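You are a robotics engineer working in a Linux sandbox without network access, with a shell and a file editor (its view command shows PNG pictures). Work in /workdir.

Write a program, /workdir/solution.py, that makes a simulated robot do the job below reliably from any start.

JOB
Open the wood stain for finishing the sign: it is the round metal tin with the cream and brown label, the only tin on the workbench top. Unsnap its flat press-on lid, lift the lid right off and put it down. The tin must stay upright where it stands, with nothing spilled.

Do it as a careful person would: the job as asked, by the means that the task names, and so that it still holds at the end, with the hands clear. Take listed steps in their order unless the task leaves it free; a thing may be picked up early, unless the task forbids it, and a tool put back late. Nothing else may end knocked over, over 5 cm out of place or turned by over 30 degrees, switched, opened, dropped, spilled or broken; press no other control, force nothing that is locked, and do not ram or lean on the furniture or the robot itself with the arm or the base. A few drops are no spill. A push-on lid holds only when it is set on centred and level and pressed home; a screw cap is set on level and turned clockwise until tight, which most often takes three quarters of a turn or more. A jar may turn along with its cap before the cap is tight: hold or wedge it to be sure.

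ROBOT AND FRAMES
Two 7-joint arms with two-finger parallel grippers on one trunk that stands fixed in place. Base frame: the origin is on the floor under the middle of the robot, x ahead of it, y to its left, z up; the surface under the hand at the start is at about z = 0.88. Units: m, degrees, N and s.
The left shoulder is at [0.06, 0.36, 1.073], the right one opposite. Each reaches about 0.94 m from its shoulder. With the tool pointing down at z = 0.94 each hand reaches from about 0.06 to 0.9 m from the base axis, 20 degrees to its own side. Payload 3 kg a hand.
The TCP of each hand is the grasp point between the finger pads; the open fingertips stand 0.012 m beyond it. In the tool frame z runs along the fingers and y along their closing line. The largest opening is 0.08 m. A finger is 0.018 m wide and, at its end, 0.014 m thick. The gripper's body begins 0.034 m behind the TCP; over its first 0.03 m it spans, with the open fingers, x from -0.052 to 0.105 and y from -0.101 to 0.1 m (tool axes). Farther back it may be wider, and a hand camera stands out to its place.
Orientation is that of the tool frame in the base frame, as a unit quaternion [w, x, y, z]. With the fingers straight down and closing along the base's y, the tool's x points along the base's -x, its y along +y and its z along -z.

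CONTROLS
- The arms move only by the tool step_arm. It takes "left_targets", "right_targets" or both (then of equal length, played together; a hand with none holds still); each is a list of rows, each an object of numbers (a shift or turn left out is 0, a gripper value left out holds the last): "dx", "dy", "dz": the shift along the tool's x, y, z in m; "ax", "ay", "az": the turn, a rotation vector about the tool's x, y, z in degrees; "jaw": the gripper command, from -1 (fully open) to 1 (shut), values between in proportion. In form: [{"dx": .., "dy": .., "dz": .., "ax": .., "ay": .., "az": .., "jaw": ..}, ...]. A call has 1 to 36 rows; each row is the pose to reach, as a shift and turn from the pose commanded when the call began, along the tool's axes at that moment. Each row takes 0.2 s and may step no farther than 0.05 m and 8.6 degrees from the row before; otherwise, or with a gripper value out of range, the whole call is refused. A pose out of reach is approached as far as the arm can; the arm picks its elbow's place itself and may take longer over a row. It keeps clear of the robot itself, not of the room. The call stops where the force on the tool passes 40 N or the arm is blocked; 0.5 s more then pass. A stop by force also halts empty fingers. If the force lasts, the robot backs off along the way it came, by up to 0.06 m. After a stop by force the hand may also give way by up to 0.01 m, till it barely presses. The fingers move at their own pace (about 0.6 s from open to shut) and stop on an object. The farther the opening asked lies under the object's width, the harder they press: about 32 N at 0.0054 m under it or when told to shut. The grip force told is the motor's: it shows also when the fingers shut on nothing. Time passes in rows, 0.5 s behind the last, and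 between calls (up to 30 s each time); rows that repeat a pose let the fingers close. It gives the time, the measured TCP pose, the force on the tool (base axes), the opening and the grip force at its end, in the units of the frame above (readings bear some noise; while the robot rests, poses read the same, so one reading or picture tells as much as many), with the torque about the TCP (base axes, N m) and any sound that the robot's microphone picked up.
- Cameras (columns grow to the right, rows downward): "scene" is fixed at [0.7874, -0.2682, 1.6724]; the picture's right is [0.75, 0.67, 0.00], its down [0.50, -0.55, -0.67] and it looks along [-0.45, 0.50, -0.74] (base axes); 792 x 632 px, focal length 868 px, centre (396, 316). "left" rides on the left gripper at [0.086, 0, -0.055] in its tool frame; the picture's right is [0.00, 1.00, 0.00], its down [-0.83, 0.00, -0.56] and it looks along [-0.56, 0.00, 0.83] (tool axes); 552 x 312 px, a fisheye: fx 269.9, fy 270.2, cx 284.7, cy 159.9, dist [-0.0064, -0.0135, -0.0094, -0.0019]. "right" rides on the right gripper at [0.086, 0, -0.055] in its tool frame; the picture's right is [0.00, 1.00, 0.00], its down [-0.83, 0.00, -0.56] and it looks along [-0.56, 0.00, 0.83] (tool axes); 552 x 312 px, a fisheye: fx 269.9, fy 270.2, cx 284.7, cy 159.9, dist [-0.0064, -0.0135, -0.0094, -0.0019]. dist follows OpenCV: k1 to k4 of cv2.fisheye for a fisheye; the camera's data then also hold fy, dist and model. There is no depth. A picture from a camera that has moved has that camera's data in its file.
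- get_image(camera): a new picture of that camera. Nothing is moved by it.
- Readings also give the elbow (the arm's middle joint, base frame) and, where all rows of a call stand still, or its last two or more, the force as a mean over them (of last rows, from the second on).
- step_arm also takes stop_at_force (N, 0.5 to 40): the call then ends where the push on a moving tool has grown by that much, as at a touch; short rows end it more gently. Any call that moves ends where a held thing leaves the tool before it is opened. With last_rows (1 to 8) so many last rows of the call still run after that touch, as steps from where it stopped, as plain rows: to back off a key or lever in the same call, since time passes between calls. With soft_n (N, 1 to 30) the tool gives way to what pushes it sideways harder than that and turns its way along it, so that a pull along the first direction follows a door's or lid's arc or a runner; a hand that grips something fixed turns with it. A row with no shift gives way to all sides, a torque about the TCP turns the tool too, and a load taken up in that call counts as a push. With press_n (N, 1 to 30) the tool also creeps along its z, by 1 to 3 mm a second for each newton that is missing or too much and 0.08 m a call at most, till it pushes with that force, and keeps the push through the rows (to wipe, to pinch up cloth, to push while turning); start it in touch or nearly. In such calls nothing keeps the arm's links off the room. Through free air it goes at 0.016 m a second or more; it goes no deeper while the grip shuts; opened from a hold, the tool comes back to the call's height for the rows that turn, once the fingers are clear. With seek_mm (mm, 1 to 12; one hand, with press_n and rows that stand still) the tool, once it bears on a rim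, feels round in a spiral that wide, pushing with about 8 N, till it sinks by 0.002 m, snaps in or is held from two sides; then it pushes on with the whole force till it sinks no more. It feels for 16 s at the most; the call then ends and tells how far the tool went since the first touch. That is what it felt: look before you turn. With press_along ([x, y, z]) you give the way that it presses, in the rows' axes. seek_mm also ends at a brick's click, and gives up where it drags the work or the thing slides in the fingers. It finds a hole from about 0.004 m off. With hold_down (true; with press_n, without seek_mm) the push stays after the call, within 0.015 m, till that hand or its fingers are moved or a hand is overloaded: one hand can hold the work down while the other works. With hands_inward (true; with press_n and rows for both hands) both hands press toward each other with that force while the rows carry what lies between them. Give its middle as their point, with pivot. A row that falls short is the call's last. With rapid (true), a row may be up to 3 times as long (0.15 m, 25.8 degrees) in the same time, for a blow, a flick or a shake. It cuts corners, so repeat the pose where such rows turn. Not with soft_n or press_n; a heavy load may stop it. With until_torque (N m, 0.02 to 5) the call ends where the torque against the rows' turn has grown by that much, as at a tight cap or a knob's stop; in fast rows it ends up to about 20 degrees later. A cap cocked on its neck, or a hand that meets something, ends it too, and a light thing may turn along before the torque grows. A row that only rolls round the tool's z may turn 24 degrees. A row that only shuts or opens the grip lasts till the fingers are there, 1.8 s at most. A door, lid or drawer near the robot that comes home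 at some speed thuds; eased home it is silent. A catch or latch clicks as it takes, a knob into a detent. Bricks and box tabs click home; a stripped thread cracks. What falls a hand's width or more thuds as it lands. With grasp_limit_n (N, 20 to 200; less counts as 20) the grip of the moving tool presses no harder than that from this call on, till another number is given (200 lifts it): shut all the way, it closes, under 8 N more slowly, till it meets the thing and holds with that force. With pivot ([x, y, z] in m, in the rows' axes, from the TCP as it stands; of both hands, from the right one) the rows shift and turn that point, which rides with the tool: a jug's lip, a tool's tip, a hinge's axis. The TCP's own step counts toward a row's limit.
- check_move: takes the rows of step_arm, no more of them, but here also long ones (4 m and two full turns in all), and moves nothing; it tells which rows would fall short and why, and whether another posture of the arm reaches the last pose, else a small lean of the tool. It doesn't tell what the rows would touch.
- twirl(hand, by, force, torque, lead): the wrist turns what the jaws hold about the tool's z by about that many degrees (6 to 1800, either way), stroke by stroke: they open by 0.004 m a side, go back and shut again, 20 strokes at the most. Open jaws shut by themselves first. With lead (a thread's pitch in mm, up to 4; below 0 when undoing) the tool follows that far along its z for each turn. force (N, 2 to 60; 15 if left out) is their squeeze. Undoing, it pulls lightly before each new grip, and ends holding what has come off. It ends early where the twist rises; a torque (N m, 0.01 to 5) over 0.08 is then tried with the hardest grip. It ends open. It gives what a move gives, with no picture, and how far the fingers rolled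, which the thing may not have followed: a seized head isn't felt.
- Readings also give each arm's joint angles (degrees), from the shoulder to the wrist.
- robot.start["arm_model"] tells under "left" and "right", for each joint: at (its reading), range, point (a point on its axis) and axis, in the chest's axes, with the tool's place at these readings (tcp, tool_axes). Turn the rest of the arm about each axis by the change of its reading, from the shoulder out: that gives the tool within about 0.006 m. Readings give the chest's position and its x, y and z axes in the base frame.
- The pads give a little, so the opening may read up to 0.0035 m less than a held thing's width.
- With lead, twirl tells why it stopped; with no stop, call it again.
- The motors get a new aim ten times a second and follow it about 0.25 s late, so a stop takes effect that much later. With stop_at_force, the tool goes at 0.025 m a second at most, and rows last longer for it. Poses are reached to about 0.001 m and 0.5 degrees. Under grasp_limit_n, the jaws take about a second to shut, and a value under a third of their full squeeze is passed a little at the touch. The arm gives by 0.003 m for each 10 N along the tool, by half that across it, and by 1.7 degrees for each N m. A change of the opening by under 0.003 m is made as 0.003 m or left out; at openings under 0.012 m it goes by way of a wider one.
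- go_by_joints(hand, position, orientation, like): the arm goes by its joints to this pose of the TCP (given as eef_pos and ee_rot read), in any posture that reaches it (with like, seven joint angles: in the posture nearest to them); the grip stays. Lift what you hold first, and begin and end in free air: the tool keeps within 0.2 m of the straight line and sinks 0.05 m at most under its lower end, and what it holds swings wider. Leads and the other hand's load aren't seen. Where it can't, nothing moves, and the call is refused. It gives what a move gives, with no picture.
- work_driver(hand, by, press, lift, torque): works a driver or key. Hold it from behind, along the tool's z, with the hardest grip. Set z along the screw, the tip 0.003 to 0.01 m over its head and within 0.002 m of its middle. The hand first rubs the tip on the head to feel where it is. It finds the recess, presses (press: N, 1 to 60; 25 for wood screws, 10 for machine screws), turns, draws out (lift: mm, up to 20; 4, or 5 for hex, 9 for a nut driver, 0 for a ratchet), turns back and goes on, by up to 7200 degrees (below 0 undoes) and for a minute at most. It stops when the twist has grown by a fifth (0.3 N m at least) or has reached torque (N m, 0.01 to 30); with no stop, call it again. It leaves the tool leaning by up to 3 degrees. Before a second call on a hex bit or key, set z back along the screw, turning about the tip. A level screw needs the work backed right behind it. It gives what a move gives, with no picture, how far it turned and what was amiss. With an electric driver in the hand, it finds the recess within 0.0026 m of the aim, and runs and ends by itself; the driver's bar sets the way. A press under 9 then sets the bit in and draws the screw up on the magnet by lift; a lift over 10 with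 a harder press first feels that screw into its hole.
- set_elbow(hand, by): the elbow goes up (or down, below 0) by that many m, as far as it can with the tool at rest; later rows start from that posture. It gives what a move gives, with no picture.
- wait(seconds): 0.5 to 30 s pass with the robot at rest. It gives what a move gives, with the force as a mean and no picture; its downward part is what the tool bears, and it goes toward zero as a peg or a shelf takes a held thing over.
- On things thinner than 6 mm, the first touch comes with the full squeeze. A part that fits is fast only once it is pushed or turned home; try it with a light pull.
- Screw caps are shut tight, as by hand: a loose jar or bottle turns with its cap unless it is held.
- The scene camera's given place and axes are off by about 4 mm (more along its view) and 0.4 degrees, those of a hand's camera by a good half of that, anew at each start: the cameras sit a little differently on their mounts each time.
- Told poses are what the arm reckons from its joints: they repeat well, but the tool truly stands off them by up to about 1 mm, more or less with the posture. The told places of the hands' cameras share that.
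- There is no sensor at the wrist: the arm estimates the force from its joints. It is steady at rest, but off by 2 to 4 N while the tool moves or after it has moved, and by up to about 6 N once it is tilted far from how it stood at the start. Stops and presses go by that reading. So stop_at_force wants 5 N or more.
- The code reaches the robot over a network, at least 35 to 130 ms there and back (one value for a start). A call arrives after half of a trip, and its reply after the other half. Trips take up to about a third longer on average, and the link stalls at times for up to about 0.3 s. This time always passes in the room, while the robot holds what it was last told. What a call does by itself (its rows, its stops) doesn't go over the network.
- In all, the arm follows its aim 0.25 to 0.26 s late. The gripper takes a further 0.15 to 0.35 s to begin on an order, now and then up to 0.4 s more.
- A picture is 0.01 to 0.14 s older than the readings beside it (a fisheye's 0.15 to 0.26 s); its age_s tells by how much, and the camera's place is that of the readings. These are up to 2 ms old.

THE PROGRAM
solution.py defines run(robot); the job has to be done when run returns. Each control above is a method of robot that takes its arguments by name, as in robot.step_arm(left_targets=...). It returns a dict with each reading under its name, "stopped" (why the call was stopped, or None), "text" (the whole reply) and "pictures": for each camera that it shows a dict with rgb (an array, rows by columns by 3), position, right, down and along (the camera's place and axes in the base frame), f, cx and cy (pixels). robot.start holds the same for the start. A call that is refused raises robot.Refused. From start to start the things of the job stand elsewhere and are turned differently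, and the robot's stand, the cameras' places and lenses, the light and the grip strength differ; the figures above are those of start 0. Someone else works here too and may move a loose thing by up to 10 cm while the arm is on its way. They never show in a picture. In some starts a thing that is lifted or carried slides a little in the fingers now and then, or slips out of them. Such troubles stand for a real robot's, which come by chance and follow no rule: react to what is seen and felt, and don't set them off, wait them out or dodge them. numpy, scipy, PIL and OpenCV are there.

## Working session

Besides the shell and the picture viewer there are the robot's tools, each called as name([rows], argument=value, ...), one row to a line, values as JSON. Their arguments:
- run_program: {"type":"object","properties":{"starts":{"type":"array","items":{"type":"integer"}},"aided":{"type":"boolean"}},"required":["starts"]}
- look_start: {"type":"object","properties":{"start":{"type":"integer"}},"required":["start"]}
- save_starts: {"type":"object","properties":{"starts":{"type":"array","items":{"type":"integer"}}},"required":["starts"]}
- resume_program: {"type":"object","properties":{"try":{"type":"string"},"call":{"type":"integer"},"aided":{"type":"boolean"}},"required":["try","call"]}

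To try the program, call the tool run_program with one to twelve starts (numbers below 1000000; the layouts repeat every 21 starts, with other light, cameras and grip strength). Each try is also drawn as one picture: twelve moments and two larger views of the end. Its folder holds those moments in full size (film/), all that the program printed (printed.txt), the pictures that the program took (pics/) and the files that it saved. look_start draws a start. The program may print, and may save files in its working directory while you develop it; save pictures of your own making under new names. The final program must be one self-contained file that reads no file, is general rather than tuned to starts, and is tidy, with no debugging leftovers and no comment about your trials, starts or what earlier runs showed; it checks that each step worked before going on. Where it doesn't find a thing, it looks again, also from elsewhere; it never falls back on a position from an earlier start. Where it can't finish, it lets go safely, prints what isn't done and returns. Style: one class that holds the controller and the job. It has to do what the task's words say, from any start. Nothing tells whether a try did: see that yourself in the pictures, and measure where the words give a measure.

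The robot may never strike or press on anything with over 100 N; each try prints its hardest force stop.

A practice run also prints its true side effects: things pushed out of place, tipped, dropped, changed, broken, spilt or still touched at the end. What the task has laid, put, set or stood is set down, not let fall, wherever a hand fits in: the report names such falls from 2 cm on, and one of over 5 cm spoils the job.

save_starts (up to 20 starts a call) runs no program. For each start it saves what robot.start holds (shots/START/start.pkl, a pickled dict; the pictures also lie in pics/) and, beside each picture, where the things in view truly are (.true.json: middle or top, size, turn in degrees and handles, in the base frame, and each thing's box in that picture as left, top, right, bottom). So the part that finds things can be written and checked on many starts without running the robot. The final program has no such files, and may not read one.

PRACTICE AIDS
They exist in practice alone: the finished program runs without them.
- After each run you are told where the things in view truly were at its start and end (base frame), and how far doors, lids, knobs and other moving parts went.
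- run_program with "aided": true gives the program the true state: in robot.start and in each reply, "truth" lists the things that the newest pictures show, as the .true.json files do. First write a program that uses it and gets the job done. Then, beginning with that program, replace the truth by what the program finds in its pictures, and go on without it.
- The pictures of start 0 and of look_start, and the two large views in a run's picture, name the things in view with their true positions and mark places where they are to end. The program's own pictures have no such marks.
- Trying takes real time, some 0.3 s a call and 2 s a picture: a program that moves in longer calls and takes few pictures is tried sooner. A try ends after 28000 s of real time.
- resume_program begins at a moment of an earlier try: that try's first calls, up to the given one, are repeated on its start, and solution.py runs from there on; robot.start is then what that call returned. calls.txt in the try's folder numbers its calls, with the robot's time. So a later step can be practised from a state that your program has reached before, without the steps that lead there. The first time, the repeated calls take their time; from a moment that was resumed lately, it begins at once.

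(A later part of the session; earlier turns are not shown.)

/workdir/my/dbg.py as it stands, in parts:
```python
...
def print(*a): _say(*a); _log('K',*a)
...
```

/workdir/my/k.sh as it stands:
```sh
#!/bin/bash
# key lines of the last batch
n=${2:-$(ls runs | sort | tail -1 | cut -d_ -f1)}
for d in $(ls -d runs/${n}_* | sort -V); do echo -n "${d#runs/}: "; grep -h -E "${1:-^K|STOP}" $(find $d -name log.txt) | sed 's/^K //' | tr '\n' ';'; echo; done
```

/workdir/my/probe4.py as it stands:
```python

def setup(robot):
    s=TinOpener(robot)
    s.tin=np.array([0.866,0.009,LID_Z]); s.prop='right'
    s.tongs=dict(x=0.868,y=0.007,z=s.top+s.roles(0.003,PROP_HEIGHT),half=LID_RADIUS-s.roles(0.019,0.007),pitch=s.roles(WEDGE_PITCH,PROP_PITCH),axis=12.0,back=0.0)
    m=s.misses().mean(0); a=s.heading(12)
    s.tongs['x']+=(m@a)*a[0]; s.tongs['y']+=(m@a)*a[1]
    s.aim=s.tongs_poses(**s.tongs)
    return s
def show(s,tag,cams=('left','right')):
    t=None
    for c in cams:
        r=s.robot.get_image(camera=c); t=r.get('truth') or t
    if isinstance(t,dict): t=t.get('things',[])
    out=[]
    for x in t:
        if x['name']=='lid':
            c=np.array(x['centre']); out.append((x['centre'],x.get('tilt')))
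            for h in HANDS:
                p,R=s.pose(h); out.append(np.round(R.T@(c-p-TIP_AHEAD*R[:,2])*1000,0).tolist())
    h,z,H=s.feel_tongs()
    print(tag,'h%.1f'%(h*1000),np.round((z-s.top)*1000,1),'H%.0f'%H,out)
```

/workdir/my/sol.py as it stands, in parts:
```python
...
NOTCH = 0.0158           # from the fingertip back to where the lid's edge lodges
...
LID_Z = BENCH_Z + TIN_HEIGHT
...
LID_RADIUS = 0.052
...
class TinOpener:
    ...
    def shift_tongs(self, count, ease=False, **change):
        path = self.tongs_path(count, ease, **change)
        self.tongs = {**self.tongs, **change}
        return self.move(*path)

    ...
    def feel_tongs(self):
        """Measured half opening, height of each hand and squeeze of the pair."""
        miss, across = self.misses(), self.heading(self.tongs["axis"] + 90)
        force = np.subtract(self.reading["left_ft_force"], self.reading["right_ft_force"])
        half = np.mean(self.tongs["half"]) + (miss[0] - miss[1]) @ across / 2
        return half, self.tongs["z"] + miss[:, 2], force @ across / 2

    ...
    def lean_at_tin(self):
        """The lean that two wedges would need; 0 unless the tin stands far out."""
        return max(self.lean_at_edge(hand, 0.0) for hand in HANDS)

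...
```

run_program(starts=[1067,563,584,605,626,647,668,564,565,566,567,568], aided=true)

```text
start 1067: the program ran to its end; ended at 83 s after 49 calls; force stops 0; side effects: none; picture: runs/076_start1067/film.png
truly, at the start (base frame, m): wood stain tin middle [0.866, 0.011, 0.938], turned -45.0 degrees; pencil middle [0.686, -0.12, 0.884], turned -123.0 degrees; index card middle [0.559, -0.332, 0.881], turned -131.0 degrees; paint brush middle [0.803, -0.152, 0.888], turned -140.0 degrees; rubber stamp middle [0.658, -0.431, 0.919], turned -135.0 degrees; stirring rod middle [0.859, -0.209, 0.883], turned -130.0 degrees; lid middle [0.866, 0.011, 0.999], turned -45.0 degrees; paper cup middle [0.923, -0.357, 0.936], turned -45.0 degrees; right workbench drawer middle [0.663, -0.28, 0.759], slid to 0.0 (shut 0.0, open 0.385); steel parts dish middle [0.438, -0.495, 0.901], turned -45.0 degrees
truly, at the end (base frame, m): wood stain tin middle [0.866, 0.01, 0.938], turned -45.0 degrees; lid middle [0.569, -0.202, 0.882], turned -56.0 degrees; index card middle [0.558, -0.337, 0.881], turned -131.0 degrees; pencil middle [0.686, -0.12, 0.884], turned -123.0 degrees; rubber stamp middle [0.658, -0.431, 0.919], turned -135.0 degrees; steel parts dish middle [0.438, -0.495, 0.901], turned -45.0 degrees
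truly, parts that move: right workbench drawer slides from 0 (shut) to 385 (open) mm: 0 at the start, 0 to 0 on the way, 0 at the end; kitchen scale tare button slides from 0 (shut) to 2 (open) mm: -0 at the start, -0 to -0 on the way, -0 at the end
Done: the tin stands open and its lid lies on the bench.

start 563: the program ran to its end; ended at 86 s after 52 calls; force stops 0; side effects: none; picture: runs/076_start563/film.png
truly, at the start (base frame, m): wood stain tin middle [0.866, 0.011, 0.938], turned -45.0 degrees; pencil middle [0.686, -0.12, 0.884], turned -123.0 degrees; paint brush middle [0.803, -0.152, 0.888], turned -140.0 degrees; index card middle [0.559, -0.332, 0.881], turned -131.0 degrees; lid middle [0.866, 0.011, 0.999], turned -45.0 degrees; stirring rod middle [0.859, -0.208, 0.883], turned -130.0 degrees; rubber stamp middle [0.658, -0.431, 0.919], turned -135.0 degrees; paper cup middle [0.923, -0.357, 0.936], turned -45.0 degrees; right workbench drawer middle [0.663, -0.28, 0.759], slid to 0.0 (shut 0.0, open 0.385); funnel middle [0.856, -0.53, 0.942], turned -45.0 degrees
truly, at the end (base frame, m): wood stain tin middle [0.867, 0.015, 0.938], turned -46.0 degrees; lid middle [0.568, -0.198, 0.882], turned -41.0 degrees; index card middle [0.557, -0.337, 0.881], turned -130.0 degrees; pencil middle [0.686, -0.12, 0.884], turned -123.0 degrees; rubber stamp middle [0.658, -0.431, 0.919], turned -135.0 degrees; steel parts dish middle [0.439, -0.495, 0.901], turned -45.0 degrees
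truly, parts that move: right workbench drawer slides from 0 (shut) to 385 (open) mm: 0 at the start, 0 to 0 on the way, 0 at the end; kitchen scale tare button slides from 0 (shut) to 2 (open) mm: -0 at the start, -0 to -0 on the way, -0 at the end
Done: the tin stands open and its lid lies on the bench.

start 584: the program ran to its end; ended at 82 s after 52 calls; force stops 0; side effects: none; picture: runs/076_start584/film.png
truly, at the start (base frame, m): wood stain tin middle [0.866, 0.011, 0.938], turned -45.0 degrees; index card middle [0.559, -0.332, 0.881], turned -131.0 degrees; rubber stamp middle [0.658, -0.431, 0.919], turned -135.0 degrees; pencil middle [0.686, -0.12, 0.884], turned -123.0 degrees; paint brush middle [0.803, -0.152, 0.888], turned -140.0 degrees; stirring rod middle [0.859, -0.208, 0.883], turned -130.0 degrees; paper cup middle [0.923, -0.357, 0.936], turned -45.0 degrees; right workbench drawer middle [0.663, -0.28, 0.759], slid to 0.0 (shut 0.0, open 0.385); lid middle [0.866, 0.011, 0.999], turned -45.0 degrees; steel parts dish middle [0.439, -0.495, 0.901], turned -45.0 degrees; funnel middle [0.856, -0.53, 0.942], turned -45.0 degrees; kitchen scale tare button middle [0.565, -0.643, 0.899], slid to -0.0 (shut 0.0, open 0.002)
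truly, at the end (base frame, m): wood stain tin middle [0.865, 0.015, 0.938], turned -45.0 degrees; lid middle [0.575, -0.198, 0.882], turned -41.0 degrees; index card middle [0.558, -0.334, 0.881], turned -131.0 degrees; pencil middle [0.686, -0.12, 0.884], turned -123.0 degrees; rubber stamp middle [0.658, -0.431, 0.919], turned -135.0 degrees; steel parts dish middle [0.439, -0.495, 0.901], turned -45.0 degrees
truly, parts that move: right workbench drawer slides from 0 (shut) to 385 (open) mm: 0 at the start, 0 to 0 on the way, 0 at the end; kitchen scale tare button slides from 0 (shut) to 2 (open) mm: -0 at the start, -0 to -0 on the way, -0 at the end
Done: the tin stands open and its lid lies on the bench.

start 605: the program ran to its end; ended at 82 s after 48 calls; force stops 0; side effects: none; picture: runs/076_start605/film.png
truly, at the start (base frame, m): wood stain tin middle [0.866, 0.011, 0.938], turned -45.0 degrees; index card middle [0.559, -0.332, 0.881], turned -131.0 degrees; pencil middle [0.686, -0.12, 0.884], turned -123.0 degrees; rubber stamp middle [0.658, -0.431, 0.919], turned -135.0 degrees; paint brush middle [0.803, -0.152, 0.888], turned -140.0 degrees; stirring rod middle [0.859, -0.208, 0.883], turned -130.0 degrees; paper cup middle [0.923, -0.357, 0.936], turned -45.0 degrees; lid middle [0.866, 0.011, 0.999], turned -45.0 degrees; right workbench drawer middle [0.663, -0.28, 0.759], slid to 0.0 (shut 0.0, open 0.385); steel parts dish middle [0.439, -0.495, 0.901], turned -45.0 degrees; funnel middle [0.856, -0.53, 0.942], turned -45.0 degrees
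truly, at the end (base frame, m): wood stain tin middle [0.865, 0.012, 0.938], turned -47.0 degrees; lid middle [0.549, -0.212, 0.882], turned -56.0 degrees; index card middle [0.559, -0.34, 0.881], turned -130.0 degrees; pencil middle [0.686, -0.12, 0.884], turned -123.0 degrees; rubber stamp middle [0.658, -0.431, 0.919], turned -135.0 degrees; steel parts dish middle [0.439, -0.495, 0.901], turned -45.0 degrees
truly, parts that move: right workbench drawer slides from 0 (shut) to 385 (open) mm: 0 at the start, 0 to 0 on the way, 0 at the end; kitchen scale tare button slides from 0 (shut) to 2 (open) mm: -0 at the start, -0 to -0 on the way, -0 at the end
Done: the tin stands open and its lid lies on the bench.

start 626: the program ran to its end; ended at 179 s after 121 calls; force stops 0; side effects: spilled 89 ml or g; something was spilt; picture: runs/076_start626/film.png
truly, at the start (base frame, m): wood stain tin middle [0.866, 0.011, 0.938], turned -45.0 degrees; index card middle [0.559, -0.332, 0.881], turned -131.0 degrees; rubber stamp middle [0.658, -0.431, 0.919], turned -135.0 degrees; pencil middle [0.686, -0.12, 0.884], turned -123.0 degrees; paint brush middle [0.803, -0.152, 0.888], turned -140.0 degrees; stirring rod middle [0.859, -0.208, 0.883], turned -130.0 degrees; paper cup middle [0.923, -0.357, 0.936], turned -45.0 degrees; lid middle [0.866, 0.011, 0.999], turned -45.0 degrees
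truly, at the end (base frame, m): wood stain tin middle [0.9, 0.017, 0.938], turned -57.0 degrees; index card middle [0.559, -0.332, 0.881], turned -131.0 degrees; pencil middle [0.686, -0.12, 0.884], turned -123.0 degrees; rubber stamp middle [0.658, -0.431, 0.919], turned -135.0 degrees; steel parts dish middle [0.439, -0.495, 0.901], turned -45.0 degrees
truly, parts that move: kitchen scale tare button slides from 0 (shut) to 2 (open) mm: -0 at the start, -0 to -0 on the way, -0 at the end; left workbench drawer slides from 0 (shut) to 385 (open) mm: 0 at the start, 0 to 0 on the way, 0 at the end; right workbench drawer slides from 0 (shut) to 385 (open) mm: 0 at the start, 0 to 0 on the way, 0 at the end
Not done: the lid couldn't be lifted off

start 647: the program ran to its end; ended at 140 s after 89 calls; force stops 0; side effects: none; picture: runs/076_start647/film.png
truly, at the start (base frame, m): wood stain tin middle [0.866, 0.011, 0.938], turned -45.0 degrees; index card middle [0.559, -0.332, 0.881], turned -131.0 degrees; pencil middle [0.686, -0.12, 0.884], turned -123.0 degrees; rubber stamp middle [0.658, -0.431, 0.919], turned -135.0 degrees; paint brush middle [0.803, -0.152, 0.888], turned -140.0 degrees; lid middle [0.866, 0.011, 0.999], turned -45.0 degrees; stirring rod middle [0.859, -0.209, 0.883], turned -130.0 degrees; right workbench drawer middle [0.663, -0.28, 0.759], slid to 0.0 (shut 0.0, open 0.385); steel parts dish middle [0.438, -0.495, 0.901], turned -45.0 degrees
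truly, at the end (base frame, m): wood stain tin middle [0.87, 0.004, 0.938], turned -52.0 degrees; lid middle [0.559, -0.214, 0.882], turned -20.0 degrees; index card middle [0.561, -0.34, 0.881], turned -131.0 degrees; pencil middle [0.686, -0.12, 0.884], turned -123.0 degrees; rubber stamp middle [0.658, -0.431, 0.919], turned -135.0 degrees; steel parts dish middle [0.438, -0.495, 0.901], turned -45.0 degrees
truly, parts that move: right workbench drawer slides from 0 (shut) to 385 (open) mm: 0 at the start, 0 to 0 on the way, 0 at the end; kitchen scale tare button slides from 0 (shut) to 2 (open) mm: -0 at the start, -0 to -0 on the way, -0 at the end
Done: the tin stands open and its lid lies on the bench.

start 668: the program ran to its end; ended at 82 s after 48 calls; force stops 0; side effects: none; picture: runs/076_start668/film.png
truly, at the start (base frame, m): wood stain tin middle [0.866, 0.011, 0.938], turned -45.0 degrees; index card middle [0.559, -0.332, 0.881], turned -131.0 degrees; rubber stamp middle [0.658, -0.431, 0.919], turned -135.0 degrees; pencil middle [0.686, -0.12, 0.884], turned -123.0 degrees; lid middle [0.866, 0.011, 0.999], turned -45.0 degrees; paint brush middle [0.803, -0.152, 0.888], turned -140.0 degrees; stirring rod middle [0.859, -0.208, 0.883], turned -130.0 degrees; steel parts dish middle [0.439, -0.495, 0.901], turned -45.0 degrees; paper cup middle [0.923, -0.357, 0.936], turned -45.0 degrees
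truly, at the end (base frame, m): wood stain tin middle [0.865, 0.015, 0.938], turned -46.0 degrees; lid middle [0.568, -0.208, 0.882], turned -56.0 degrees; index card middle [0.557, -0.339, 0.881], turned -131.0 degrees; pencil middle [0.686, -0.12, 0.884], turned -123.0 degrees; rubber stamp middle [0.658, -0.431, 0.919], turned -135.0 degrees; steel parts dish middle [0.439, -0.495, 0.901], turned -45.0 degrees
truly, parts that move: kitchen scale tare button slides from 0 (shut) to 2 (open) mm: -0 at the start, -0 to -0 on the way, -0 at the end; right workbench drawer slides from 0 (shut) to 385 (open) mm: 0 at the start, 0 to 0 on the way, 0 at the end
Done: the tin stands open and its lid lies on the bench.

start 564: the program ran to its end; ended at 86 s after 53 calls; force stops 0; side effects: none; picture: runs/076_start564/film.png
truly, at the start (base frame, m): wood stain tin middle [0.583, -0.041, 0.938], turned 179.0 degrees; pencil middle [0.57, -0.25, 0.884], turned -78.0 degrees; lid middle [0.583, -0.041, 0.999], turned 179.0 degrees; double-sided sign middle [0.683, 0.258, 0.886], turned -88.0 degrees; index card middle [0.63, -0.49, 0.881], turned -86.0 degrees; rubber stamp middle [0.77, -0.49, 0.919], turned -90.0 degrees; paint brush middle [0.72, -0.104, 0.888], turned -95.0 degrees; vice jaw middle [0.485, 0.57, 0.95], slid to -0.0 (shut 0.0, open 0.08); stirring rod middle [0.8, -0.104, 0.883], turned -85.0 degrees; vice screw bar middle [0.41, 0.57, 0.926], turned to -0.0 degrees (shut 0.0, open 200.0)
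truly, at the end (base frame, m): wood stain tin middle [0.583, -0.042, 0.938], turned 180.0 degrees; pencil middle [0.57, -0.25, 0.884], turned -78.0 degrees; lid middle [0.539, -0.373, 0.882], turned -176.0 degrees; double-sided sign middle [0.683, 0.258, 0.886], turned -88.0 degrees; paint brush middle [0.72, -0.104, 0.888], turned -95.0 degrees
truly, parts that move: vice jaw slides from 0 (shut) to 80 (open) mm: -0 at the start, -0 to -0 on the way, -0 at the end; vice screw bar turns from 0 (shut) to 200 (open) degrees: -0 at the start, -0 to -0 on the way, -0 at the end; left workbench drawer slides from 0 (shut) to 385 (open) mm: 0 at the start, 0 to 0 on the way, 0 at the end; right workbench drawer slides from 0 (shut) to 385 (open) mm: 0 at the start, 0 to 0 on the way, 0 at the end
Done: the tin stands open and its lid lies on the bench.

start 565: the program ran to its end; ended at 89 s after 52 calls; force stops 0; side effects: none; picture: runs/076_start565/film.png
truly, at the start (base frame, m): wood stain tin middle [0.581, 0.07, 0.938], turned 0.0 degrees; lid middle [0.581, 0.07, 0.999], turned 0.0 degrees; pencil middle [0.57, -0.15, 0.884], turned -78.0 degrees; double-sided sign middle [0.614, 0.272, 0.886], turned -88.0 degrees; paint brush middle [0.651, -0.09, 0.888], turned -95.0 degrees; vice jaw middle [0.485, 0.67, 0.95], slid to -0.0 (shut 0.0, open 0.08); index card middle [0.63, -0.39, 0.881], turned -86.0 degrees; stirring rod middle [0.731, -0.09, 0.883], turned -85.0 degrees
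truly, at the end (base frame, m): wood stain tin middle [0.581, 0.072, 0.938], turned 0.0 degrees; pencil middle [0.57, -0.15, 0.884], turned -78.0 degrees; double-sided sign middle [0.614, 0.272, 0.886], turned -88.0 degrees; lid middle [0.532, -0.361, 0.882], turned 11.0 degrees; paint brush middle [0.651, -0.09, 0.888], turned -95.0 degrees; index card middle [0.63, -0.39, 0.881], turned -86.0 degrees; stirring rod middle [0.731, -0.09, 0.883], turned -85.0 degrees
truly, parts that move: vice jaw slides from 0 (shut) to 80 (open) mm: -0 at the start, -0 to -0 on the way, -0 at the end; left workbench drawer slides from 0 (shut) to 385 (open) mm: 0 at the start, 0 to 0 on the way, 0 at the end; vice screw bar turns from 0 (shut) to 200 (open) degrees: -0 at the start, -0 to -0 on the way, -0 at the end; right workbench drawer slides from 0 (shut) to 385 (open) mm: 0 at the start, 0 to 0 on the way, 0 at the end; kitchen scale tare button slides from 0 (shut) to 2 (open) mm: -0 at the start, -0 to -0 on the way, -0 at the end
Done: the tin stands open and its lid lies on the bench.

start 566: the program ran to its end; ended at 91 s after 52 calls; force stops 0; side effects: none; picture: runs/076_start566/film.png
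truly, at the start (base frame, m): wood stain tin middle [0.578, 0.02, 0.938], turned 0.0 degrees; double-sided sign middle [0.611, 0.222, 0.886], turned -88.0 degrees; pencil middle [0.57, -0.2, 0.884], turned -78.0 degrees; lid middle [0.578, 0.02, 0.999], turned 0.0 degrees; paint brush middle [0.648, -0.14, 0.888], turned -95.0 degrees; index card middle [0.63, -0.44, 0.881], turned -86.0 degrees; stirring rod middle [0.728, -0.14, 0.883], turned -85.0 degrees; vice jaw middle [0.485, 0.62, 0.95], slid to -0.0 (shut 0.0, open 0.08); rubber stamp middle [0.77, -0.44, 0.919], turned -90.0 degrees; paper cup middle [0.878, -0.2, 0.936], turned 0.0 degrees; vice screw bar middle [0.41, 0.62, 0.926], turned to -0.0 degrees (shut 0.0, open 200.0)
truly, at the end (base frame, m): wood stain tin middle [0.579, 0.02, 0.938], turned 0.0 degrees; pencil middle [0.57, -0.2, 0.884], turned -78.0 degrees; double-sided sign middle [0.611, 0.222, 0.886], turned -88.0 degrees; lid middle [0.544, -0.334, 0.882], turned 11.0 degrees; paint brush middle [0.648, -0.14, 0.888], turned -95.0 degrees; stirring rod middle [0.728, -0.14, 0.883], turned -85.0 degrees; index card middle [0.63, -0.44, 0.881], turned -86.0 degrees
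truly, parts that move: vice jaw slides from 0 (shut) to 80 (open) mm: -0 at the start, -0 to -0 on the way, -0 at the end; vice screw bar turns from 0 (shut) to 200 (open) degrees: -0 at the start, -0 to -0 on the way, -0 at the end; left workbench drawer slides from 0 (shut) to 385 (open) mm: 0 at the start, 0 to 0 on the way, 0 at the end; right workbench drawer slides from 0 (shut) to 385 (open) mm: 0 at the start, 0 to 0 on the way, 0 at the end
Done: the tin stands open and its lid lies on the bench.

start 567: the program ran to its end; ended at 85 s after 53 calls; force stops 0; side effects: none; picture: runs/076_start567/film.png
truly, at the start (base frame, m): wood stain tin middle [0.541, 0.048, 0.938], turned -9.0 degrees; lid middle [0.541, 0.048, 0.999], turned -9.0 degrees; pencil middle [0.57, -0.15, 0.884], turned -78.0 degrees; double-sided sign middle [0.683, 0.401, 0.886], turned -88.0 degrees; index card middle [0.63, -0.39, 0.881], turned -86.0 degrees; paint brush middle [0.72, 0.039, 0.888], turned -95.0 degrees; rubber stamp middle [0.77, -0.39, 0.919], turned -90.0 degrees; stirring rod middle [0.8, 0.039, 0.883], turned -85.0 degrees
truly, at the end (base frame, m): wood stain tin middle [0.542, 0.049, 0.938], turned -11.0 degrees; pencil middle [0.57, -0.15, 0.884], turned -78.0 degrees; lid middle [0.544, -0.289, 0.882], turned -11.0 degrees; index card middle [0.63, -0.39, 0.881], turned -86.0 degrees; double-sided sign middle [0.683, 0.401, 0.886], turned -88.0 degrees; paint brush middle [0.72, 0.039, 0.888], turned -95.0 degrees
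truly, parts that move: vice jaw slides from 0 (shut) to 80 (open) mm: -0 at the start, -0 to -0 on the way, -0 at the end; vice screw bar turns from 0 (shut) to 200 (open) degrees: -0 at the start, -0 to -0 on the way, -0 at the end; right workbench drawer slides from 0 (shut) to 385 (open) mm: 0 at the start, 0 to 0 on the way, 0 at the end; left workbench drawer slides from 0 (shut) to 385 (open) mm: 0 at the start, 0 to 0 on the way, 0 at the end
Done: the tin stands open and its lid lies on the bench.

start 568: the program ran to its end; ended at 83 s after 52 calls; force stops 0; side effects: none; picture: runs/076_start568/film.png
truly, at the start (base frame, m): wood stain tin middle [0.527, -0.036, 0.938], turned 175.0 degrees; lid middle [0.527, -0.036, 0.999], turned 175.0 degrees; pencil middle [0.57, -0.2, 0.884], turned -78.0 degrees; index card middle [0.63, -0.44, 0.881], turned -86.0 degrees; double-sided sign middle [0.683, 0.315, 0.886], turned -88.0 degrees; rubber stamp middle [0.77, -0.44, 0.919], turned -90.0 degrees; paint brush middle [0.72, -0.047, 0.888], turned -95.0 degrees; stirring rod middle [0.8, -0.047, 0.883], turned -85.0 degrees
truly, at the end (base frame, m): wood stain tin middle [0.522, -0.036, 0.938], turned 169.0 degrees; pencil middle [0.57, -0.2, 0.884], turned -78.0 degrees; lid middle [0.538, -0.34, 0.882], turned 168.0 degrees; double-sided sign middle [0.683, 0.315, 0.886], turned -88.0 degrees; paint brush middle [0.72, -0.047, 0.888], turned -95.0 degrees; index card middle [0.63, -0.44, 0.881], turned -86.0 degrees
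truly, parts that move: right workbench drawer slides from 0 (shut) to 385 (open) mm: 0 at the start, 0 to 0 on the way, 0 at the end; vice jaw slides from 0 (shut) to 80 (open) mm: -0 at the start, -0 to -0 on the way, -0 at the end; vice screw bar turns from 0 (shut) to 200 (open) degrees: -0 at the start, -0 to -0 on the way, -0 at the end; left workbench drawer slides from 0 (shut) to 385 (open) mm: 0 at the start, 0 to 0 on the way, 0 at the end
Done: the tin stands open and its lid lies on the bench.
```

```bash
cd /workdir; cp my/sol.py solution.py; my/k.sh 'K (drive|clamp|share|stain|lift)|STOP'
```

```text
076_start563: drive True P o10;clamp True h44.7 H10;share 0.85 med 0.42;stain True h52.5 H12;lift True lid-tin [-73.  -4.  65.] tilt 6 tin [0.867, 0.015];share 0.92 med 0.46;stain True h64.5 H-0;
076_start564: drive True P o10;clamp True h44.0 H13;share 0.93 med 0.40;stain True h51.8 H14;lift True lid-tin [ 0.  0. 66.] tilt 4 tin [0.583, -0.042];share 0.95 med 0.45;stain True h64.2 H0;
076_start565: drive True P o8;clamp True h45.8 H19;share 0.93 med 0.41;stain True h52.8 H17;lift True lid-tin [ 0.  1. 62.] tilt 2 tin [0.581, 0.072];share 0.97 med 0.48;stain True h66.9 H0;
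076_start566: drive True P o8;clamp True h44.1 H14;share 0.91 med 0.38;stain True h51.5 H14;lift True lid-tin [ 1.  0. 68.] tilt 1 tin [0.579, 0.02];share 0.95 med 0.46;stain True h67.1 H0;
076_start567: drive True P o10;clamp True h42.7 H11;share 0.93 med 0.41;stain True h51.5 H16;lift True lid-tin [-1.  0. 68.] tilt 1 tin [0.542, 0.049];share 0.98 med 0.48;stain True h66.2 H1;
076_start568: drive True P o8;clamp True h46.4 H20;share 0.83 med 0.40;stain True h53.1 H16;lift True lid-tin [ 0.  0. 61.] tilt 5 tin [0.522, -0.036];share 0.94 med 0.47;stain True h66.9 H-1;
076_start584: drive True P o10;clamp True h44.6 H11;share 0.93 med 0.40;stain True h52.3 H14;lift True lid-tin [-70.  -3.  63.] tilt 8 tin [0.865, 0.015];share 0.90 med 0.43;stain True h64.2 H-0;
076_start605: drive True P o8;clamp True h45.1 H9;share 0.91 med 0.45;stain True h52.0 H9;lift True lid-tin [-68.  -3.  64.] tilt 5 tin [0.865, 0.012];share 0.92 med 0.47;stain True h67.2 H-2;
076_start626: drive True P o8;clamp True h44.8 H11;share 0.37 med 0.15;stain False h45.7 H-0;lift False lid-tin [-1.  9.  0.] tilt 0 tin [0.86, 0.021];drive True  o10;clamp False h39.2 H2;
076_start647: drive True P o8;clamp True h44.7 H10;share 0.23 med 0.07;stain False h45.9 H-0;lift False lid-tin [ -6. -22.   0.] tilt 0 tin [0.865, 0.018];drive True P o5;clamp True h44.5 H10;share 0.86 med 0.42;stain True h52.1 H11;lift True lid-tin [-68.   2.  64.] tilt 10 tin [0.87, 0.004];share 0.90 med 0.43;stain True h63.9 H-0;
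076_start668: drive True P o8;clamp True h44.9 H8;share 0.75 med 0.43;stain True h52.5 H12;lift True lid-tin [-74.  -3.  63.] tilt 7 tin [0.865, 0.015];share 0.88 med 0.44;stain True h66.7 H-1;
076_start1067: drive True P o10;clamp True h44.9 H11;share 0.88 med 0.43;stain True h52.3 H13;lift True lid-tin [-66.  -1.  62.] tilt 8 tin [0.866, 0.01];share 0.91 med 0.45;stain True h66.9 H1;
```

```bash
cd /workdir; sed -n '/K seat/,$p' runs/076_start626/log.txt | cut -c1-120 | head -110; echo ======; sed -n '/K seat/,/K lift/p' runs/076_start647/log.txt | cut -c1-120 | head -12
```

```text
K seat True 12.0
  cmd h46.0 z[-4.  -6.5] a12 | h51.7 z[-4.9 -5.8] H13 
   txt heard: pop
  cmd h44.0 z[-4.  -6.5] a12 | h48.2 z[-1.  -4.8] H11 P
K drive True P o8
  cmd h39.0 z[ 3.  -6.5] a12 | h44.8 z[ 5.  -7.9] H11 P
K clamp True h44.8 H11
  cmd h46.0 z63.0 a12 | h45.7 z[63.3 63.2] H-0 P
K share 0.37 med 0.15
K stain False h45.7 H-0
K lift False lid-tin [-1.  9.  0.] tilt 0 tin [0.86, 0.021]
  cmd h60.0 z63.0 a12 | h59.6 z[62.9 63.2] H-0 P
  cmd h72.0 z60.0 a12 | h71.2 z[60.5 60.5] H-1 P
K loc [-0.3  3.1] lid-tin [-1.  9.  0.] tilt 0 tin [0.86, 0.021]
  cmd h83.2 z-7.5 a0 | h82.7 z[-7.5 -6.9] H2 P
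  cmd h83.2 z-7.5 a0 | h82.8 z[-7.5 -6.8] H1 P
  cmd h83.2 z-7.5 a0 | h83.1 z[-7.4 -7.7] H0 P
  cmd h49.5 z-7.5 a0 | h52.5 z[-7.7 -7. ] H6 P
  cmd h83.2 z-7.5 a0 | h83.1 z[-7.4 -7.5] H-0 P
W r0=52.5
  cmd h83.2 z30.0 a0 | h83.2 z[30.1 30. ] H1 P
  cmd h12.0 z30.0 a0 | h12.2 z[29.7 30.8] H-0 P
   txt heard: snap
  cmd h12.0 z1.0 a0 | h11.7 z[6.8 7.7] H-1 
  cmd h12.0 z50.0 a0 | h11.8 z[50.1 50.2] H0 
K loc [0.5 1.4] 
  cmd h60.0 z-7.5 a0 | h60.1 z[-8.1 -7.3] H-0 
  cmd h60.0 z-7.5 a-12 | h59.7 z[-7.4 -7.4] H0 
  cmd h60.0 z-7.5 a-12 | h60.5 z[-8.1 -7.9] H-1 
  cmd h49.5 z-7.5 a-12 | h52.4 z[-7.4 -6.8] H5 
  cmd h60.0 z-7.5 a-12 | h60.1 z[-7.6 -7.8] H-1 
W r-12=52.4
  cmd h60.0 z[-6.5 -3. ] a-12 | h60.3 z[-6.5 -3. ] H-1 
  cmd h60.0 z[-6.5 -3. ] a-12 | h60.1 z[-6.5 -2.9] H-1 
  cmd h49.5 z[-6.5 -3. ] a-12 | h51.5 z[-7.4 -2.7] H4 
  cmd h49.5 z[-6.5 -5. ] a-12 | h51.4 z[-7.5 -4.2] H3 
  cmd h47.0 z[-6.5 -4.7] a-12 | h51.2 z[-7.6 -4.3] H7 
K seat True -12.0
  cmd h46.0 z[-6.5 -4. ] a-12 | h50.6 z[-6.9 -3.7] H8 
  cmd h44.0 z[-6.5 -4. ] a-12 | h50.4 z[-6.7 -3.3] H11 
  cmd h42.0 z[-6.5 -4. ] a-12 | h47.4 z[-5.4 -3.6] H9 
K drive True  o10
  cmd h39.0 z[-6.5  3. ] a-12 | h39.2 z[-4.   3.4] H2 
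K clamp False h39.2 H2
  cmd h60.0 z[-6.5  3. ] a-12 | h59.7 z[-6.7  3.1] H-1 
  cmd h72.0 z60.0 a-12 | h72.2 z[59.9 60.2] H1 
K loc [-0.5  3.6] 
  cmd h60.0 z-7.5 a0 | h60.0 z[-7.9 -7.9] H0 
   txt right hand out of reach, approached as far as the arm can: row 6 (row 6: the arm is stretched; short by 0.004 m a
  cmd h60.0 z-7.5 a24 | h59.9 z[-7.5 -7.7] H1 
   txt right hand out of reach, approached as far as the arm can: row 1 (row 1: the arm is stretched; short by 0.004 m a
  cmd h60.0 z-7.5 a24 | h59.9 z[-7.5 -8. ] H2 
   txt right hand out of reach, approached as far as the arm can: row 1 (row 1: the arm is stretched; short by 0.004 m a
  cmd h49.5 z-7.5 a24 | h58.5 z[-7.7 -8.1] H1 
   txt right hand out of reach, approached as far as the arm can: row 1 (row 1: the arm is stretched; short by 0.007 m a
  cmd h60.0 z-7.5 a24 | h55.2 z[-7.7 -7.9] H1 
W r24=58.5
K seat False 24.0
   txt right hand out of reach, approached as far as the arm can: row 1 (row 1: the arm is stretched; short by 0.016 m a
  cmd h72.0 z60.0 a24 | h60.5 z[ 9.6 -4.9] H0 
K loc [-1.4  2.1] 
  cmd h60.0 z-7.5 a0 | h60.2 z[-7.8 -7.5] H1 
   txt left hand out of reach, approached as far as the arm can: row 6 (row 6: the arm is stretched; short by 0.004 m an
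  cmd h60.0 z-7.5 a-27 | h60.4 z[-7. -8.] H-0 
   txt left hand out of reach, approached as far as the arm can: row 1 (row 1: the arm is stretched; short by 0.004 m an
  cmd h60.0 z-7.5 a-27 | h59.4 z[-7.6 -6.7] H0 
   txt left hand out of reach, approached as far as the arm can: row 1 (row 1: the arm is stretched; short by 0.003 m an
  cmd h49.5 z-7.5 a-27 | h58.8 z[-7.4 -7.7] H-0 
   txt left hand out of reach, approached as far as the arm can: row 1 (row 1: the arm is stretched; short by 0.005 m an
  cmd h60.0 z-7.5 a-27 | h55.4 z[-6.8 -7.6] H1 
W r-27=58.8
K seat False -27.0
   txt left hand out of reach, approached as far as the arm can: row 1 (row 1: the arm is stretched; short by 0.015 m an
  cmd h72.0 z60.0 a-27 | h60.3 z[-5.1  9.3] H0 
K loc [-1.7  2.5] 
  cmd h60.0 z-7.5 a0 | h60.2 z[-7.1 -7.5] H1 
   txt right hand out of reach, approached as far as the arm can: row 6 (row 6: the arm is stretched; short by 0.004 m a
  cmd h60.0 z-7.5 a24 | h60.9 z[-7.8 -6.5] H1 
   txt right hand out of reach, approached as far as the arm can: row 1 (row 1: the arm is stretched; short by 0.004 m a
  cmd h60.0 z-7.5 a24 | h59.2 z[-7.8 -7.4] H1 
   txt right hand out of reach, approached as far as the arm can: row 1 (row 1: the arm is stretched; short by 0.004 m a
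  cmd h49.5 z-7.5 a24 | h59.1 z[-7.4 -7.1] H0 
   txt right hand out of reach, approached as far as the arm can: row 1 (row 1: the arm is stretched; short by 0.007 m a
  cmd h60.0 z-7.5 a24 | h56.2 z[-7.2 -8.4] H1 
W r24=59.1
K seat False 24.0
   txt right hand out of reach, approached as far as the arm can: row 1 (row 1: the arm is stretched; short by 0.016 m a
  cmd h72.0 z60.0 a24 | h60.6 z[ 9.3 -4.8] H-0 
K loc [-1.7  3. ] 
  cmd h60.0 z-7.5 a0 | h59.4 z[-7.5 -7.9] H1 
   txt left hand out of reach, approached as far as the arm can: row 6 (row 6: the arm is stretched; short by 0.005 m an
  cmd h60.0 z-7.5 a-27 | h59.6 z[-8.9 -7.4] H0 
   txt left hand out of reach, approached as far as the arm can: row 1 (row 1: the arm is stretched; short by 0.004 m an
  cmd h60.0 z-7.5 a-27 | h59.3 z[-8.4 -7.2] H1 
   txt left hand out of reach, approached as far as the arm can: row 1 (row 1: the arm is stretched; short by 0.004 m an
  cmd h49.5 z-7.5 a-27 | h59.0 z[-8.5 -7.8] H1 
   txt left hand out of reach, approached as far as the arm can: row 1 (row 1: the arm is stretched; short by 0.007 m an
  cmd h60.0 z-7.5 a-27 | h54.9 z[-7.7 -7.8] H0 
W r-27=59.0
K seat False -27.0
   txt left hand out of reach, approached as far as the arm can: row 1 (row 1: the arm is stretched; short by 0.016 m an
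  cmd h72.0 z60.0 a-27 | h60.8 z[-4.9  9.7] H0 
K Not done: the lid couldn't be lifted off
======
K seat True 12.0
  cmd h46.0 z[-4.  -6.5] a12 | h51.6 z[-3.8 -6.1] H10 
   txt heard: pop
  cmd h44.0 z[-4.  -6.5] a12 | h48.8 z[-0.8 -5.7] H10 P
K drive True P o8
  cmd h39.0 z[ 3.  -6.5] a12 | h44.7 z[ 5.  -7.7] H10 P
K clamp True h44.7 H10
  cmd h46.0 z63.0 a12 | h45.9 z[63.8 63.4] H-0 P
K share 0.23 med 0.07
K stain False h45.9 H-0
K lift False lid-tin [ -6. -22.   0.] tilt 0 tin [0.865, 0.018]
K seat True -12.0
```

View /workdir/runs/076_start626/film.png

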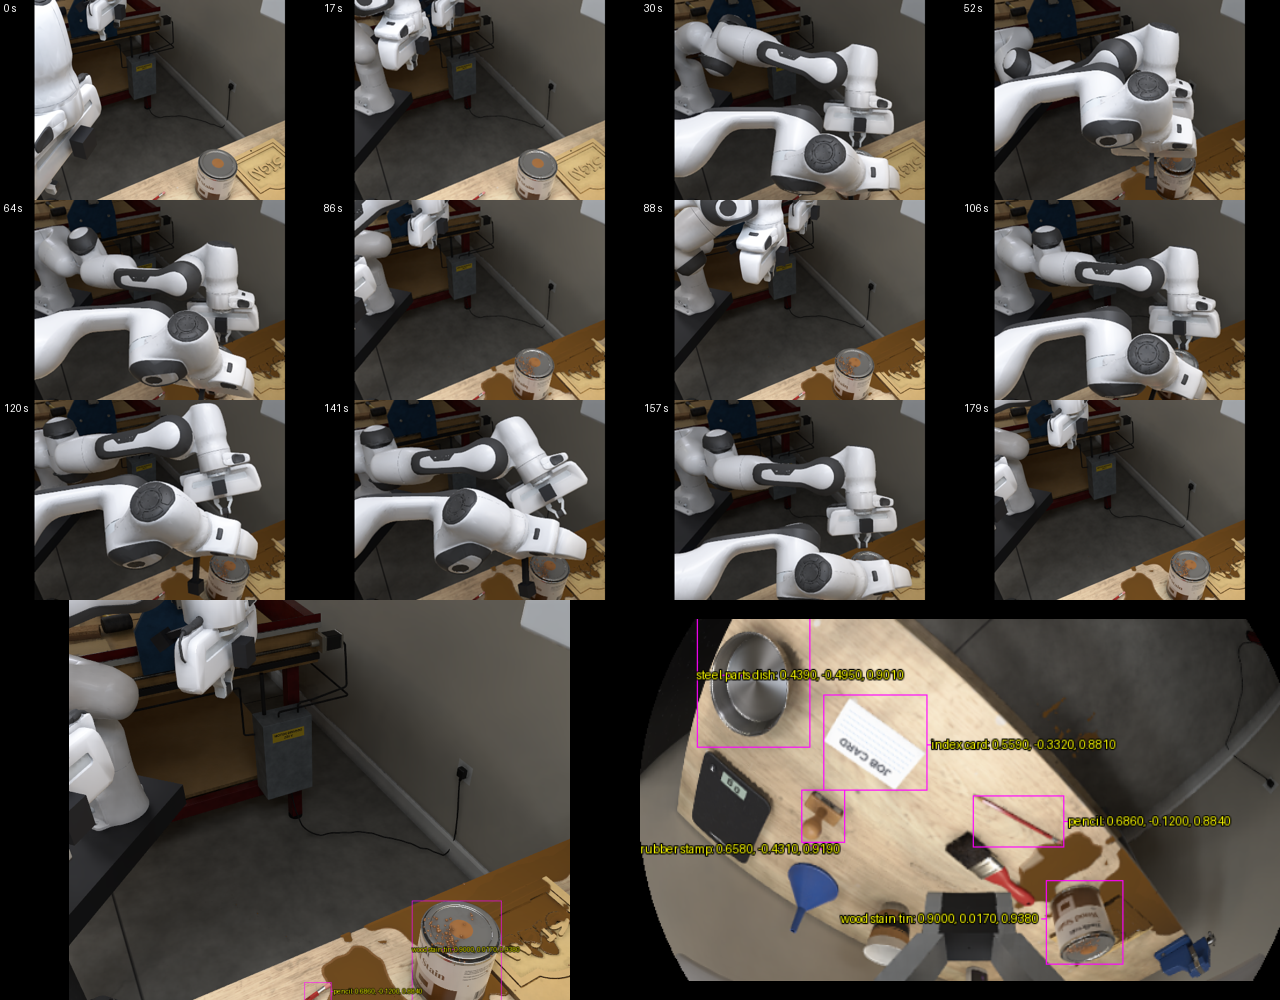

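```bash
cd /workdir; for d in runs/055_* runs/076_start{1067,563,584,605,626,647,668}; do echo -n "${d#runs/}: "; grep -B1 -h "K clamp True" $d/log.txt | grep cmd | sed 's/.*| //' | tr '\n' ';'; grep -h "K lift" $d/log.txt | tr '\n' ';' | sed 's/K lift//g'; echo; done; for s in 626 647; do grep -n get_image runs/076_start$s/calls.txt | sed -n 8p; done; python3 -c "
from PIL import Image
import glob
W=Image.new('RGB',(1104,312))
for c,s in enumerate((626,647)):
    f=sorted(glob.glob('runs/076_start%d/pics/*_left.png'%s)); print(f[5:8])
    W.paste(Image.open(f[6]).convert('RGB'),(c*552,0))
W.save('my/v.png')"
```

```text
055_start353: h44.1 z[-7.2  5.5] H5 P;h44.6 z[ 5.6 -5.9] H12 P;h43.8 z[-5.7  5.8] H11 P;h49.7 z[ 4.  -5.3] H21 P; False ; False ; False ; True ;
055_start374: h44.6 z[ 5.  -7.3] H9 P; True ;
055_start395: h44.8 z[ 5.7 -8. ] H11 P; True ;
055_start416: h44.3 z[ 3.8 -7.6] H9 P; True ;
055_start437: h44.9 z[ 5.1 -8.3] H12 P; True ;
055_start458: h44.8 z[ 5.4 -7.6] H12 P; True ;
055_start479: h44.4 z[ 4.6 -6.4] H11 P; True ;
055_start500: h44.5 z[ 4.5 -8.2] H11 P; True ;
055_start521: h44.7 z[ 5.2 -7.9] H10 P; True ;
055_start542: h43.3 z[ 4.2 -6.5] H7 P; True ;
076_start1067: h44.9 z[ 4.8 -6.8] H11 P; True lid-tin [-66.  -1.  62.] tilt 8 tin [0.866, 0.01];
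076_start563: h44.7 z[ 4.8 -7.3] H10 P; True lid-tin [-73.  -4.  65.] tilt 6 tin [0.867, 0.015];
076_start584: h44.6 z[ 5.  -7.1] H11 P; True lid-tin [-70.  -3.  63.] tilt 8 tin [0.865, 0.015];
076_start605: h45.1 z[ 4.4 -7.8] H9 P; True lid-tin [-68.  -3.  64.] tilt 5 tin [0.865, 0.012];
076_start626: h44.8 z[ 5.  -7.9] H11 P; False lid-tin [-1.  9.  0.] tilt 0 tin [0.86, 0.021];
076_start647: h44.7 z[ 5.  -7.7] H10 P;h44.5 z[-7.5  4. ] H10 P; False lid-tin [ -6. -22.   0.] tilt 0 tin [0.865, 0.018]; True lid-tin [-68.   2.  64.] tilt 10 tin [0.87, 0.004];
076_start668: h44.9 z[ 4.7 -7.1] H8 P; True lid-tin [-74.  -3.  63.] tilt 7 tin [0.865, 0.015];
33:33 52.0 s get_image
33:33 53.0 s get_image
['runs/076_start626/pics/021_left.png', 'runs/076_start626/pics/041_left.png', 'runs/076_start626/pics/046_left.png']
['runs/076_start647/pics/021_left.png', 'runs/076_start647/pics/041_left.png', 'runs/076_start647/pics/046_left.png']
```

View /workdir/my/v.png

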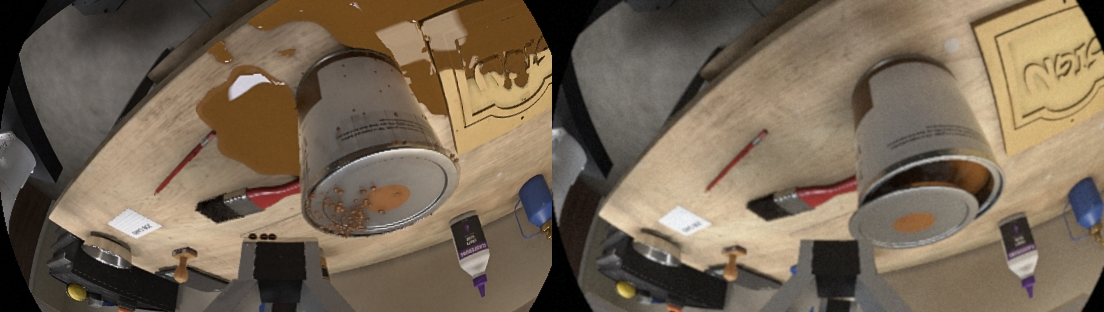

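```bash
cd /workdir; cat > my/p4d.py <<'E'
def show2(s,tag):
    t=s.robot.get_image(camera='left').get('truth') or []
    if isinstance(t,dict): t=t.get('things',[])
    d={x['name']:x for x in t}; h,z,H=s.feel_tongs()
    f=lambda n:(np.round((np.array(d[n]['centre'])-[0.866,0.011,LID_Z if n=='lid' else 0.938])*1000).astype(int).tolist(),d[n].get('tilt')) if n in d else None
    print(tag,'h%.1f'%(h*1000),np.round((z-s.top)*1000,1),'H%.0f'%H,'Fz%.0f'%s.reading['right_ft_force'][2],'lid',f('lid'),'tin',f('wood stain tin'))
def run(robot):
    s=setup(robot); show2(s,0)
    back=0.007*s.lean_at_tin(); old=dict(s.tongs)
    goal=dict(x=old['x']-back,z=s.top+0.05)
    if MODE=='new': goal.update(z=s.top+0.063,half=LID_RADIUS-0.006,pitch=75.,back=NOTCH)
    if MODE=='away': goal.update(y=old['y']-AWAY*back)
    for t in (0.04,0.08,0.12,0.16,0.2,0.3):
        s.shift_tongs(1,**{k:old[k]+t*(v-old[k]) for k,v in goal.items()}); show2(s,t)
E
(cat my/sol.py my/probe4.py my/p4d.py; echo "MODE='new'") > solution.py
```

```text
(no output)
```

resume_program(try="076_start626", call=31, aided=true)

```text
start 626: the program ran to its end; ended at 51 s after 13 calls; force stops 0; side effects: stain tin/cap is still touched; picture: runs/077_start626/film.png
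truly, at the start (base frame, m): wood stain tin middle [0.866, 0.011, 0.938], turned -45.0 degrees; index card middle [0.559, -0.332, 0.881], turned -131.0 degrees; rubber stamp middle [0.658, -0.431, 0.919], turned -135.0 degrees; pencil middle [0.686, -0.12, 0.884], turned -123.0 degrees; paint brush middle [0.803, -0.152, 0.888], turned -140.0 degrees; stirring rod middle [0.859, -0.208, 0.883], turned -130.0 degrees; paper cup middle [0.923, -0.357, 0.936], turned -45.0 degrees; lid middle [0.866, 0.011, 0.999], turned -45.0 degrees
truly, at the end (base frame, m): wood stain tin middle [0.866, 0.015, 0.938], turned -46.0 degrees; lid middle [0.846, 0.01, 1.028], turned -44.0 degrees; paint brush middle [0.803, -0.152, 0.888], turned -140.0 degrees; stirring rod middle [0.859, -0.208, 0.883], turned -130.0 degrees; pencil middle [0.686, -0.12, 0.884], turned -123.0 degrees; double-sided sign middle [1.032, 0.13, 0.886], turned -133.0 degrees; glue bottle middle [1.202, -0.183, 0.967], turned -135.0 degrees; index card middle [0.559, -0.332, 0.881], turned -131.0 degrees; rubber stamp middle [0.658, -0.431, 0.919], turned -135.0 degrees
truly, parts that move: left workbench drawer slides from 0 (shut) to 385 (open) mm: 0 at the start, 0 to 0 on the way, 0 at the end; right workbench drawer slides from 0 (shut) to 385 (open) mm: 0 at the start, 0 to 0 on the way, 0 at the end; kitchen scale tare button slides from 0 (shut) to 2 (open) mm: -0 at the start, -0 to -0 on the way, -0 at the end
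0 h44.8 [ 6.5 -6.5] H11 Fz-3 lid ([2, -3, 11], 14) tin ([0, 3, 0], 0)
0.04 h45.2 [ 8.7 -3.7] H12 Fz-2 lid ([-1, -2, 13], 14) tin ([0, 4, 0], 0)
0.08 h45.5 [10.4 -0.6] H12 Fz-3 lid ([-4, -2, 15], 13) tin ([0, 4, 0], 0)
0.12 h45.8 [13.7  1.5] H12 Fz-3 lid ([-7, -2, 17], 14) tin ([0, 4, 0], 0)
0.16 h46.4 [15.9  4.6] H13 Fz-3 lid ([-9, -2, 20], 13) tin ([0, 4, 0], 0)
0.2 h46.6 [19.2  8. ] H13 Fz-3 lid ([-12, -1, 22], 14) tin ([0, 4, 0], 0)
0.3 h47.7 [24.4 15. ] H12 Fz-3 lid ([-20, -1, 27], 13) tin ([0, 4, 0], 0)
```

```bash
cd /workdir; (cat my/sol.py my/probe4.py my/p4d.py; echo "MODE='old'") > solution.py
```

```text
(no output)
```

resume_program(try="076_start626", call=31, aided=true)

```text
start 626: the program ran to its end; ended at 51 s after 13 calls; force stops 0; side effects: stain tin/cap is still touched; picture: runs/078_start626/film.png
truly, at the start (base frame, m): wood stain tin middle [0.866, 0.011, 0.938], turned -45.0 degrees; index card middle [0.559, -0.332, 0.881], turned -131.0 degrees; rubber stamp middle [0.658, -0.431, 0.919], turned -135.0 degrees; pencil middle [0.686, -0.12, 0.884], turned -123.0 degrees; paint brush middle [0.803, -0.152, 0.888], turned -140.0 degrees; stirring rod middle [0.859, -0.208, 0.883], turned -130.0 degrees; paper cup middle [0.923, -0.357, 0.936], turned -45.0 degrees; lid middle [0.866, 0.011, 0.999], turned -45.0 degrees
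truly, at the end (base frame, m): wood stain tin middle [0.865, 0.015, 0.938], turned -46.0 degrees; lid middle [0.847, 0.009, 1.029], turned -44.0 degrees; paint brush middle [0.803, -0.152, 0.888], turned -140.0 degrees; stirring rod middle [0.859, -0.208, 0.883], turned -130.0 degrees; pencil middle [0.686, -0.12, 0.884], turned -123.0 degrees; double-sided sign middle [1.032, 0.13, 0.886], turned -133.0 degrees; paper cup middle [0.923, -0.357, 0.936], turned -45.0 degrees; glue bottle middle [1.202, -0.183, 0.967], turned -135.0 degrees; index card middle [0.559, -0.332, 0.881], turned -131.0 degrees; rubber stamp middle [0.658, -0.431, 0.919], turned -135.0 degrees
0 h44.8 [ 6.5 -6.5] H11 Fz-3 lid ([2, -3, 11], 14) tin ([0, 3, 0], 0)
0.04 h44.7 [ 8.8 -3.9] H11 Fz-2 lid ([-1, -3, 14], 14) tin ([-1, 4, 0], 0)
0.08 h45.0 [ 8.9 -1.2] H12 Fz-3 lid ([-4, -2, 15], 13) tin ([-1, 4, 0], 0)
0.12 h44.8 [11.8  0.1] H11 Fz-3 lid ([-7, -2, 17], 13) tin ([-1, 4, 0], 0)
0.16 h45.0 [13.7  2.5] H12 Fz-2 lid ([-9, -2, 19], 13) tin ([-1, 4, 0], 0)
0.2 h45.0 [15.6  5.9] H11 Fz-2 lid ([-12, -2, 22], 12) tin ([-1, 4, 0], 0)
0.3 h45.1 [19.8 12. ] H13 Fz-2 lid ([-19, -2, 28], 10) tin ([-1, 4, 0], 0)
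```

```bash
cd /workdir; (cat my/sol.py my/probe4.py my/p4d.py; echo "MODE='away';AWAY=0.6") > solution.py
```

```text
(no output)
```

resume_program(try="076_start626", call=31, aided=true)

```text
start 626: the program ran to its end; ended at 51 s after 13 calls; force stops 0; side effects: stain tin/cap is still touched; picture: runs/079_start626/film.png
truly, at the start (base frame, m): wood stain tin middle [0.866, 0.011, 0.938], turned -45.0 degrees; index card middle [0.559, -0.332, 0.881], turned -131.0 degrees; rubber stamp middle [0.658, -0.431, 0.919], turned -135.0 degrees; pencil middle [0.686, -0.12, 0.884], turned -123.0 degrees; paint brush middle [0.803, -0.152, 0.888], turned -140.0 degrees; stirring rod middle [0.859, -0.208, 0.883], turned -130.0 degrees; paper cup middle [0.923, -0.357, 0.936], turned -45.0 degrees; lid middle [0.866, 0.011, 0.999], turned -45.0 degrees
truly, at the end (base frame, m): wood stain tin middle [0.866, 0.014, 0.938], turned -45.0 degrees; lid middle [0.846, -0.004, 1.029], turned -44.0 degrees; paint brush middle [0.803, -0.152, 0.888], turned -140.0 degrees; stirring rod middle [0.859, -0.208, 0.883], turned -130.0 degrees; pencil middle [0.686, -0.12, 0.884], turned -123.0 degrees; double-sided sign middle [1.032, 0.13, 0.886], turned -133.0 degrees; paper cup middle [0.923, -0.357, 0.936], turned -45.0 degrees; glue bottle middle [1.202, -0.183, 0.967], turned -135.0 degrees; index card middle [0.559, -0.332, 0.881], turned -131.0 degrees; rubber stamp middle [0.658, -0.431, 0.919], turned -135.0 degrees
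0 h44.8 [ 6.5 -6.5] H11 Fz-3 lid ([2, -3, 11], 14) tin ([0, 3, 0], 0)
0.04 h44.8 [ 8.2 -4.3] H12 Fz-2 lid ([-1, -4, 13], 14) tin ([0, 3, 0], 0)
0.08 h44.7 [ 9.8 -1.8] H12 Fz-3 lid ([-4, -6, 15], 13) tin ([0, 3, 0], 0)
0.12 h44.8 [12.1  0.3] H11 Fz-3 lid ([-7, -7, 18], 13) tin ([0, 3, 0], 0)
0.16 h44.9 [13.5  3.9] H12 Fz-1 lid ([-9, -9, 20], 12) tin ([0, 3, 0], 0)
0.2 h45.1 [16.   6.1] H11 Fz-3 lid ([-13, -10, 22], 12) tin ([0, 3, 0], 0)
0.3 h45.0 [21.  11.6] H11 Fz-3 lid ([-20, -15, 28], 11) tin ([0, 3, 0], 0)
```

```bash
cd /workdir; cp my/sol.py solution.py
```

```text
(no output)
```

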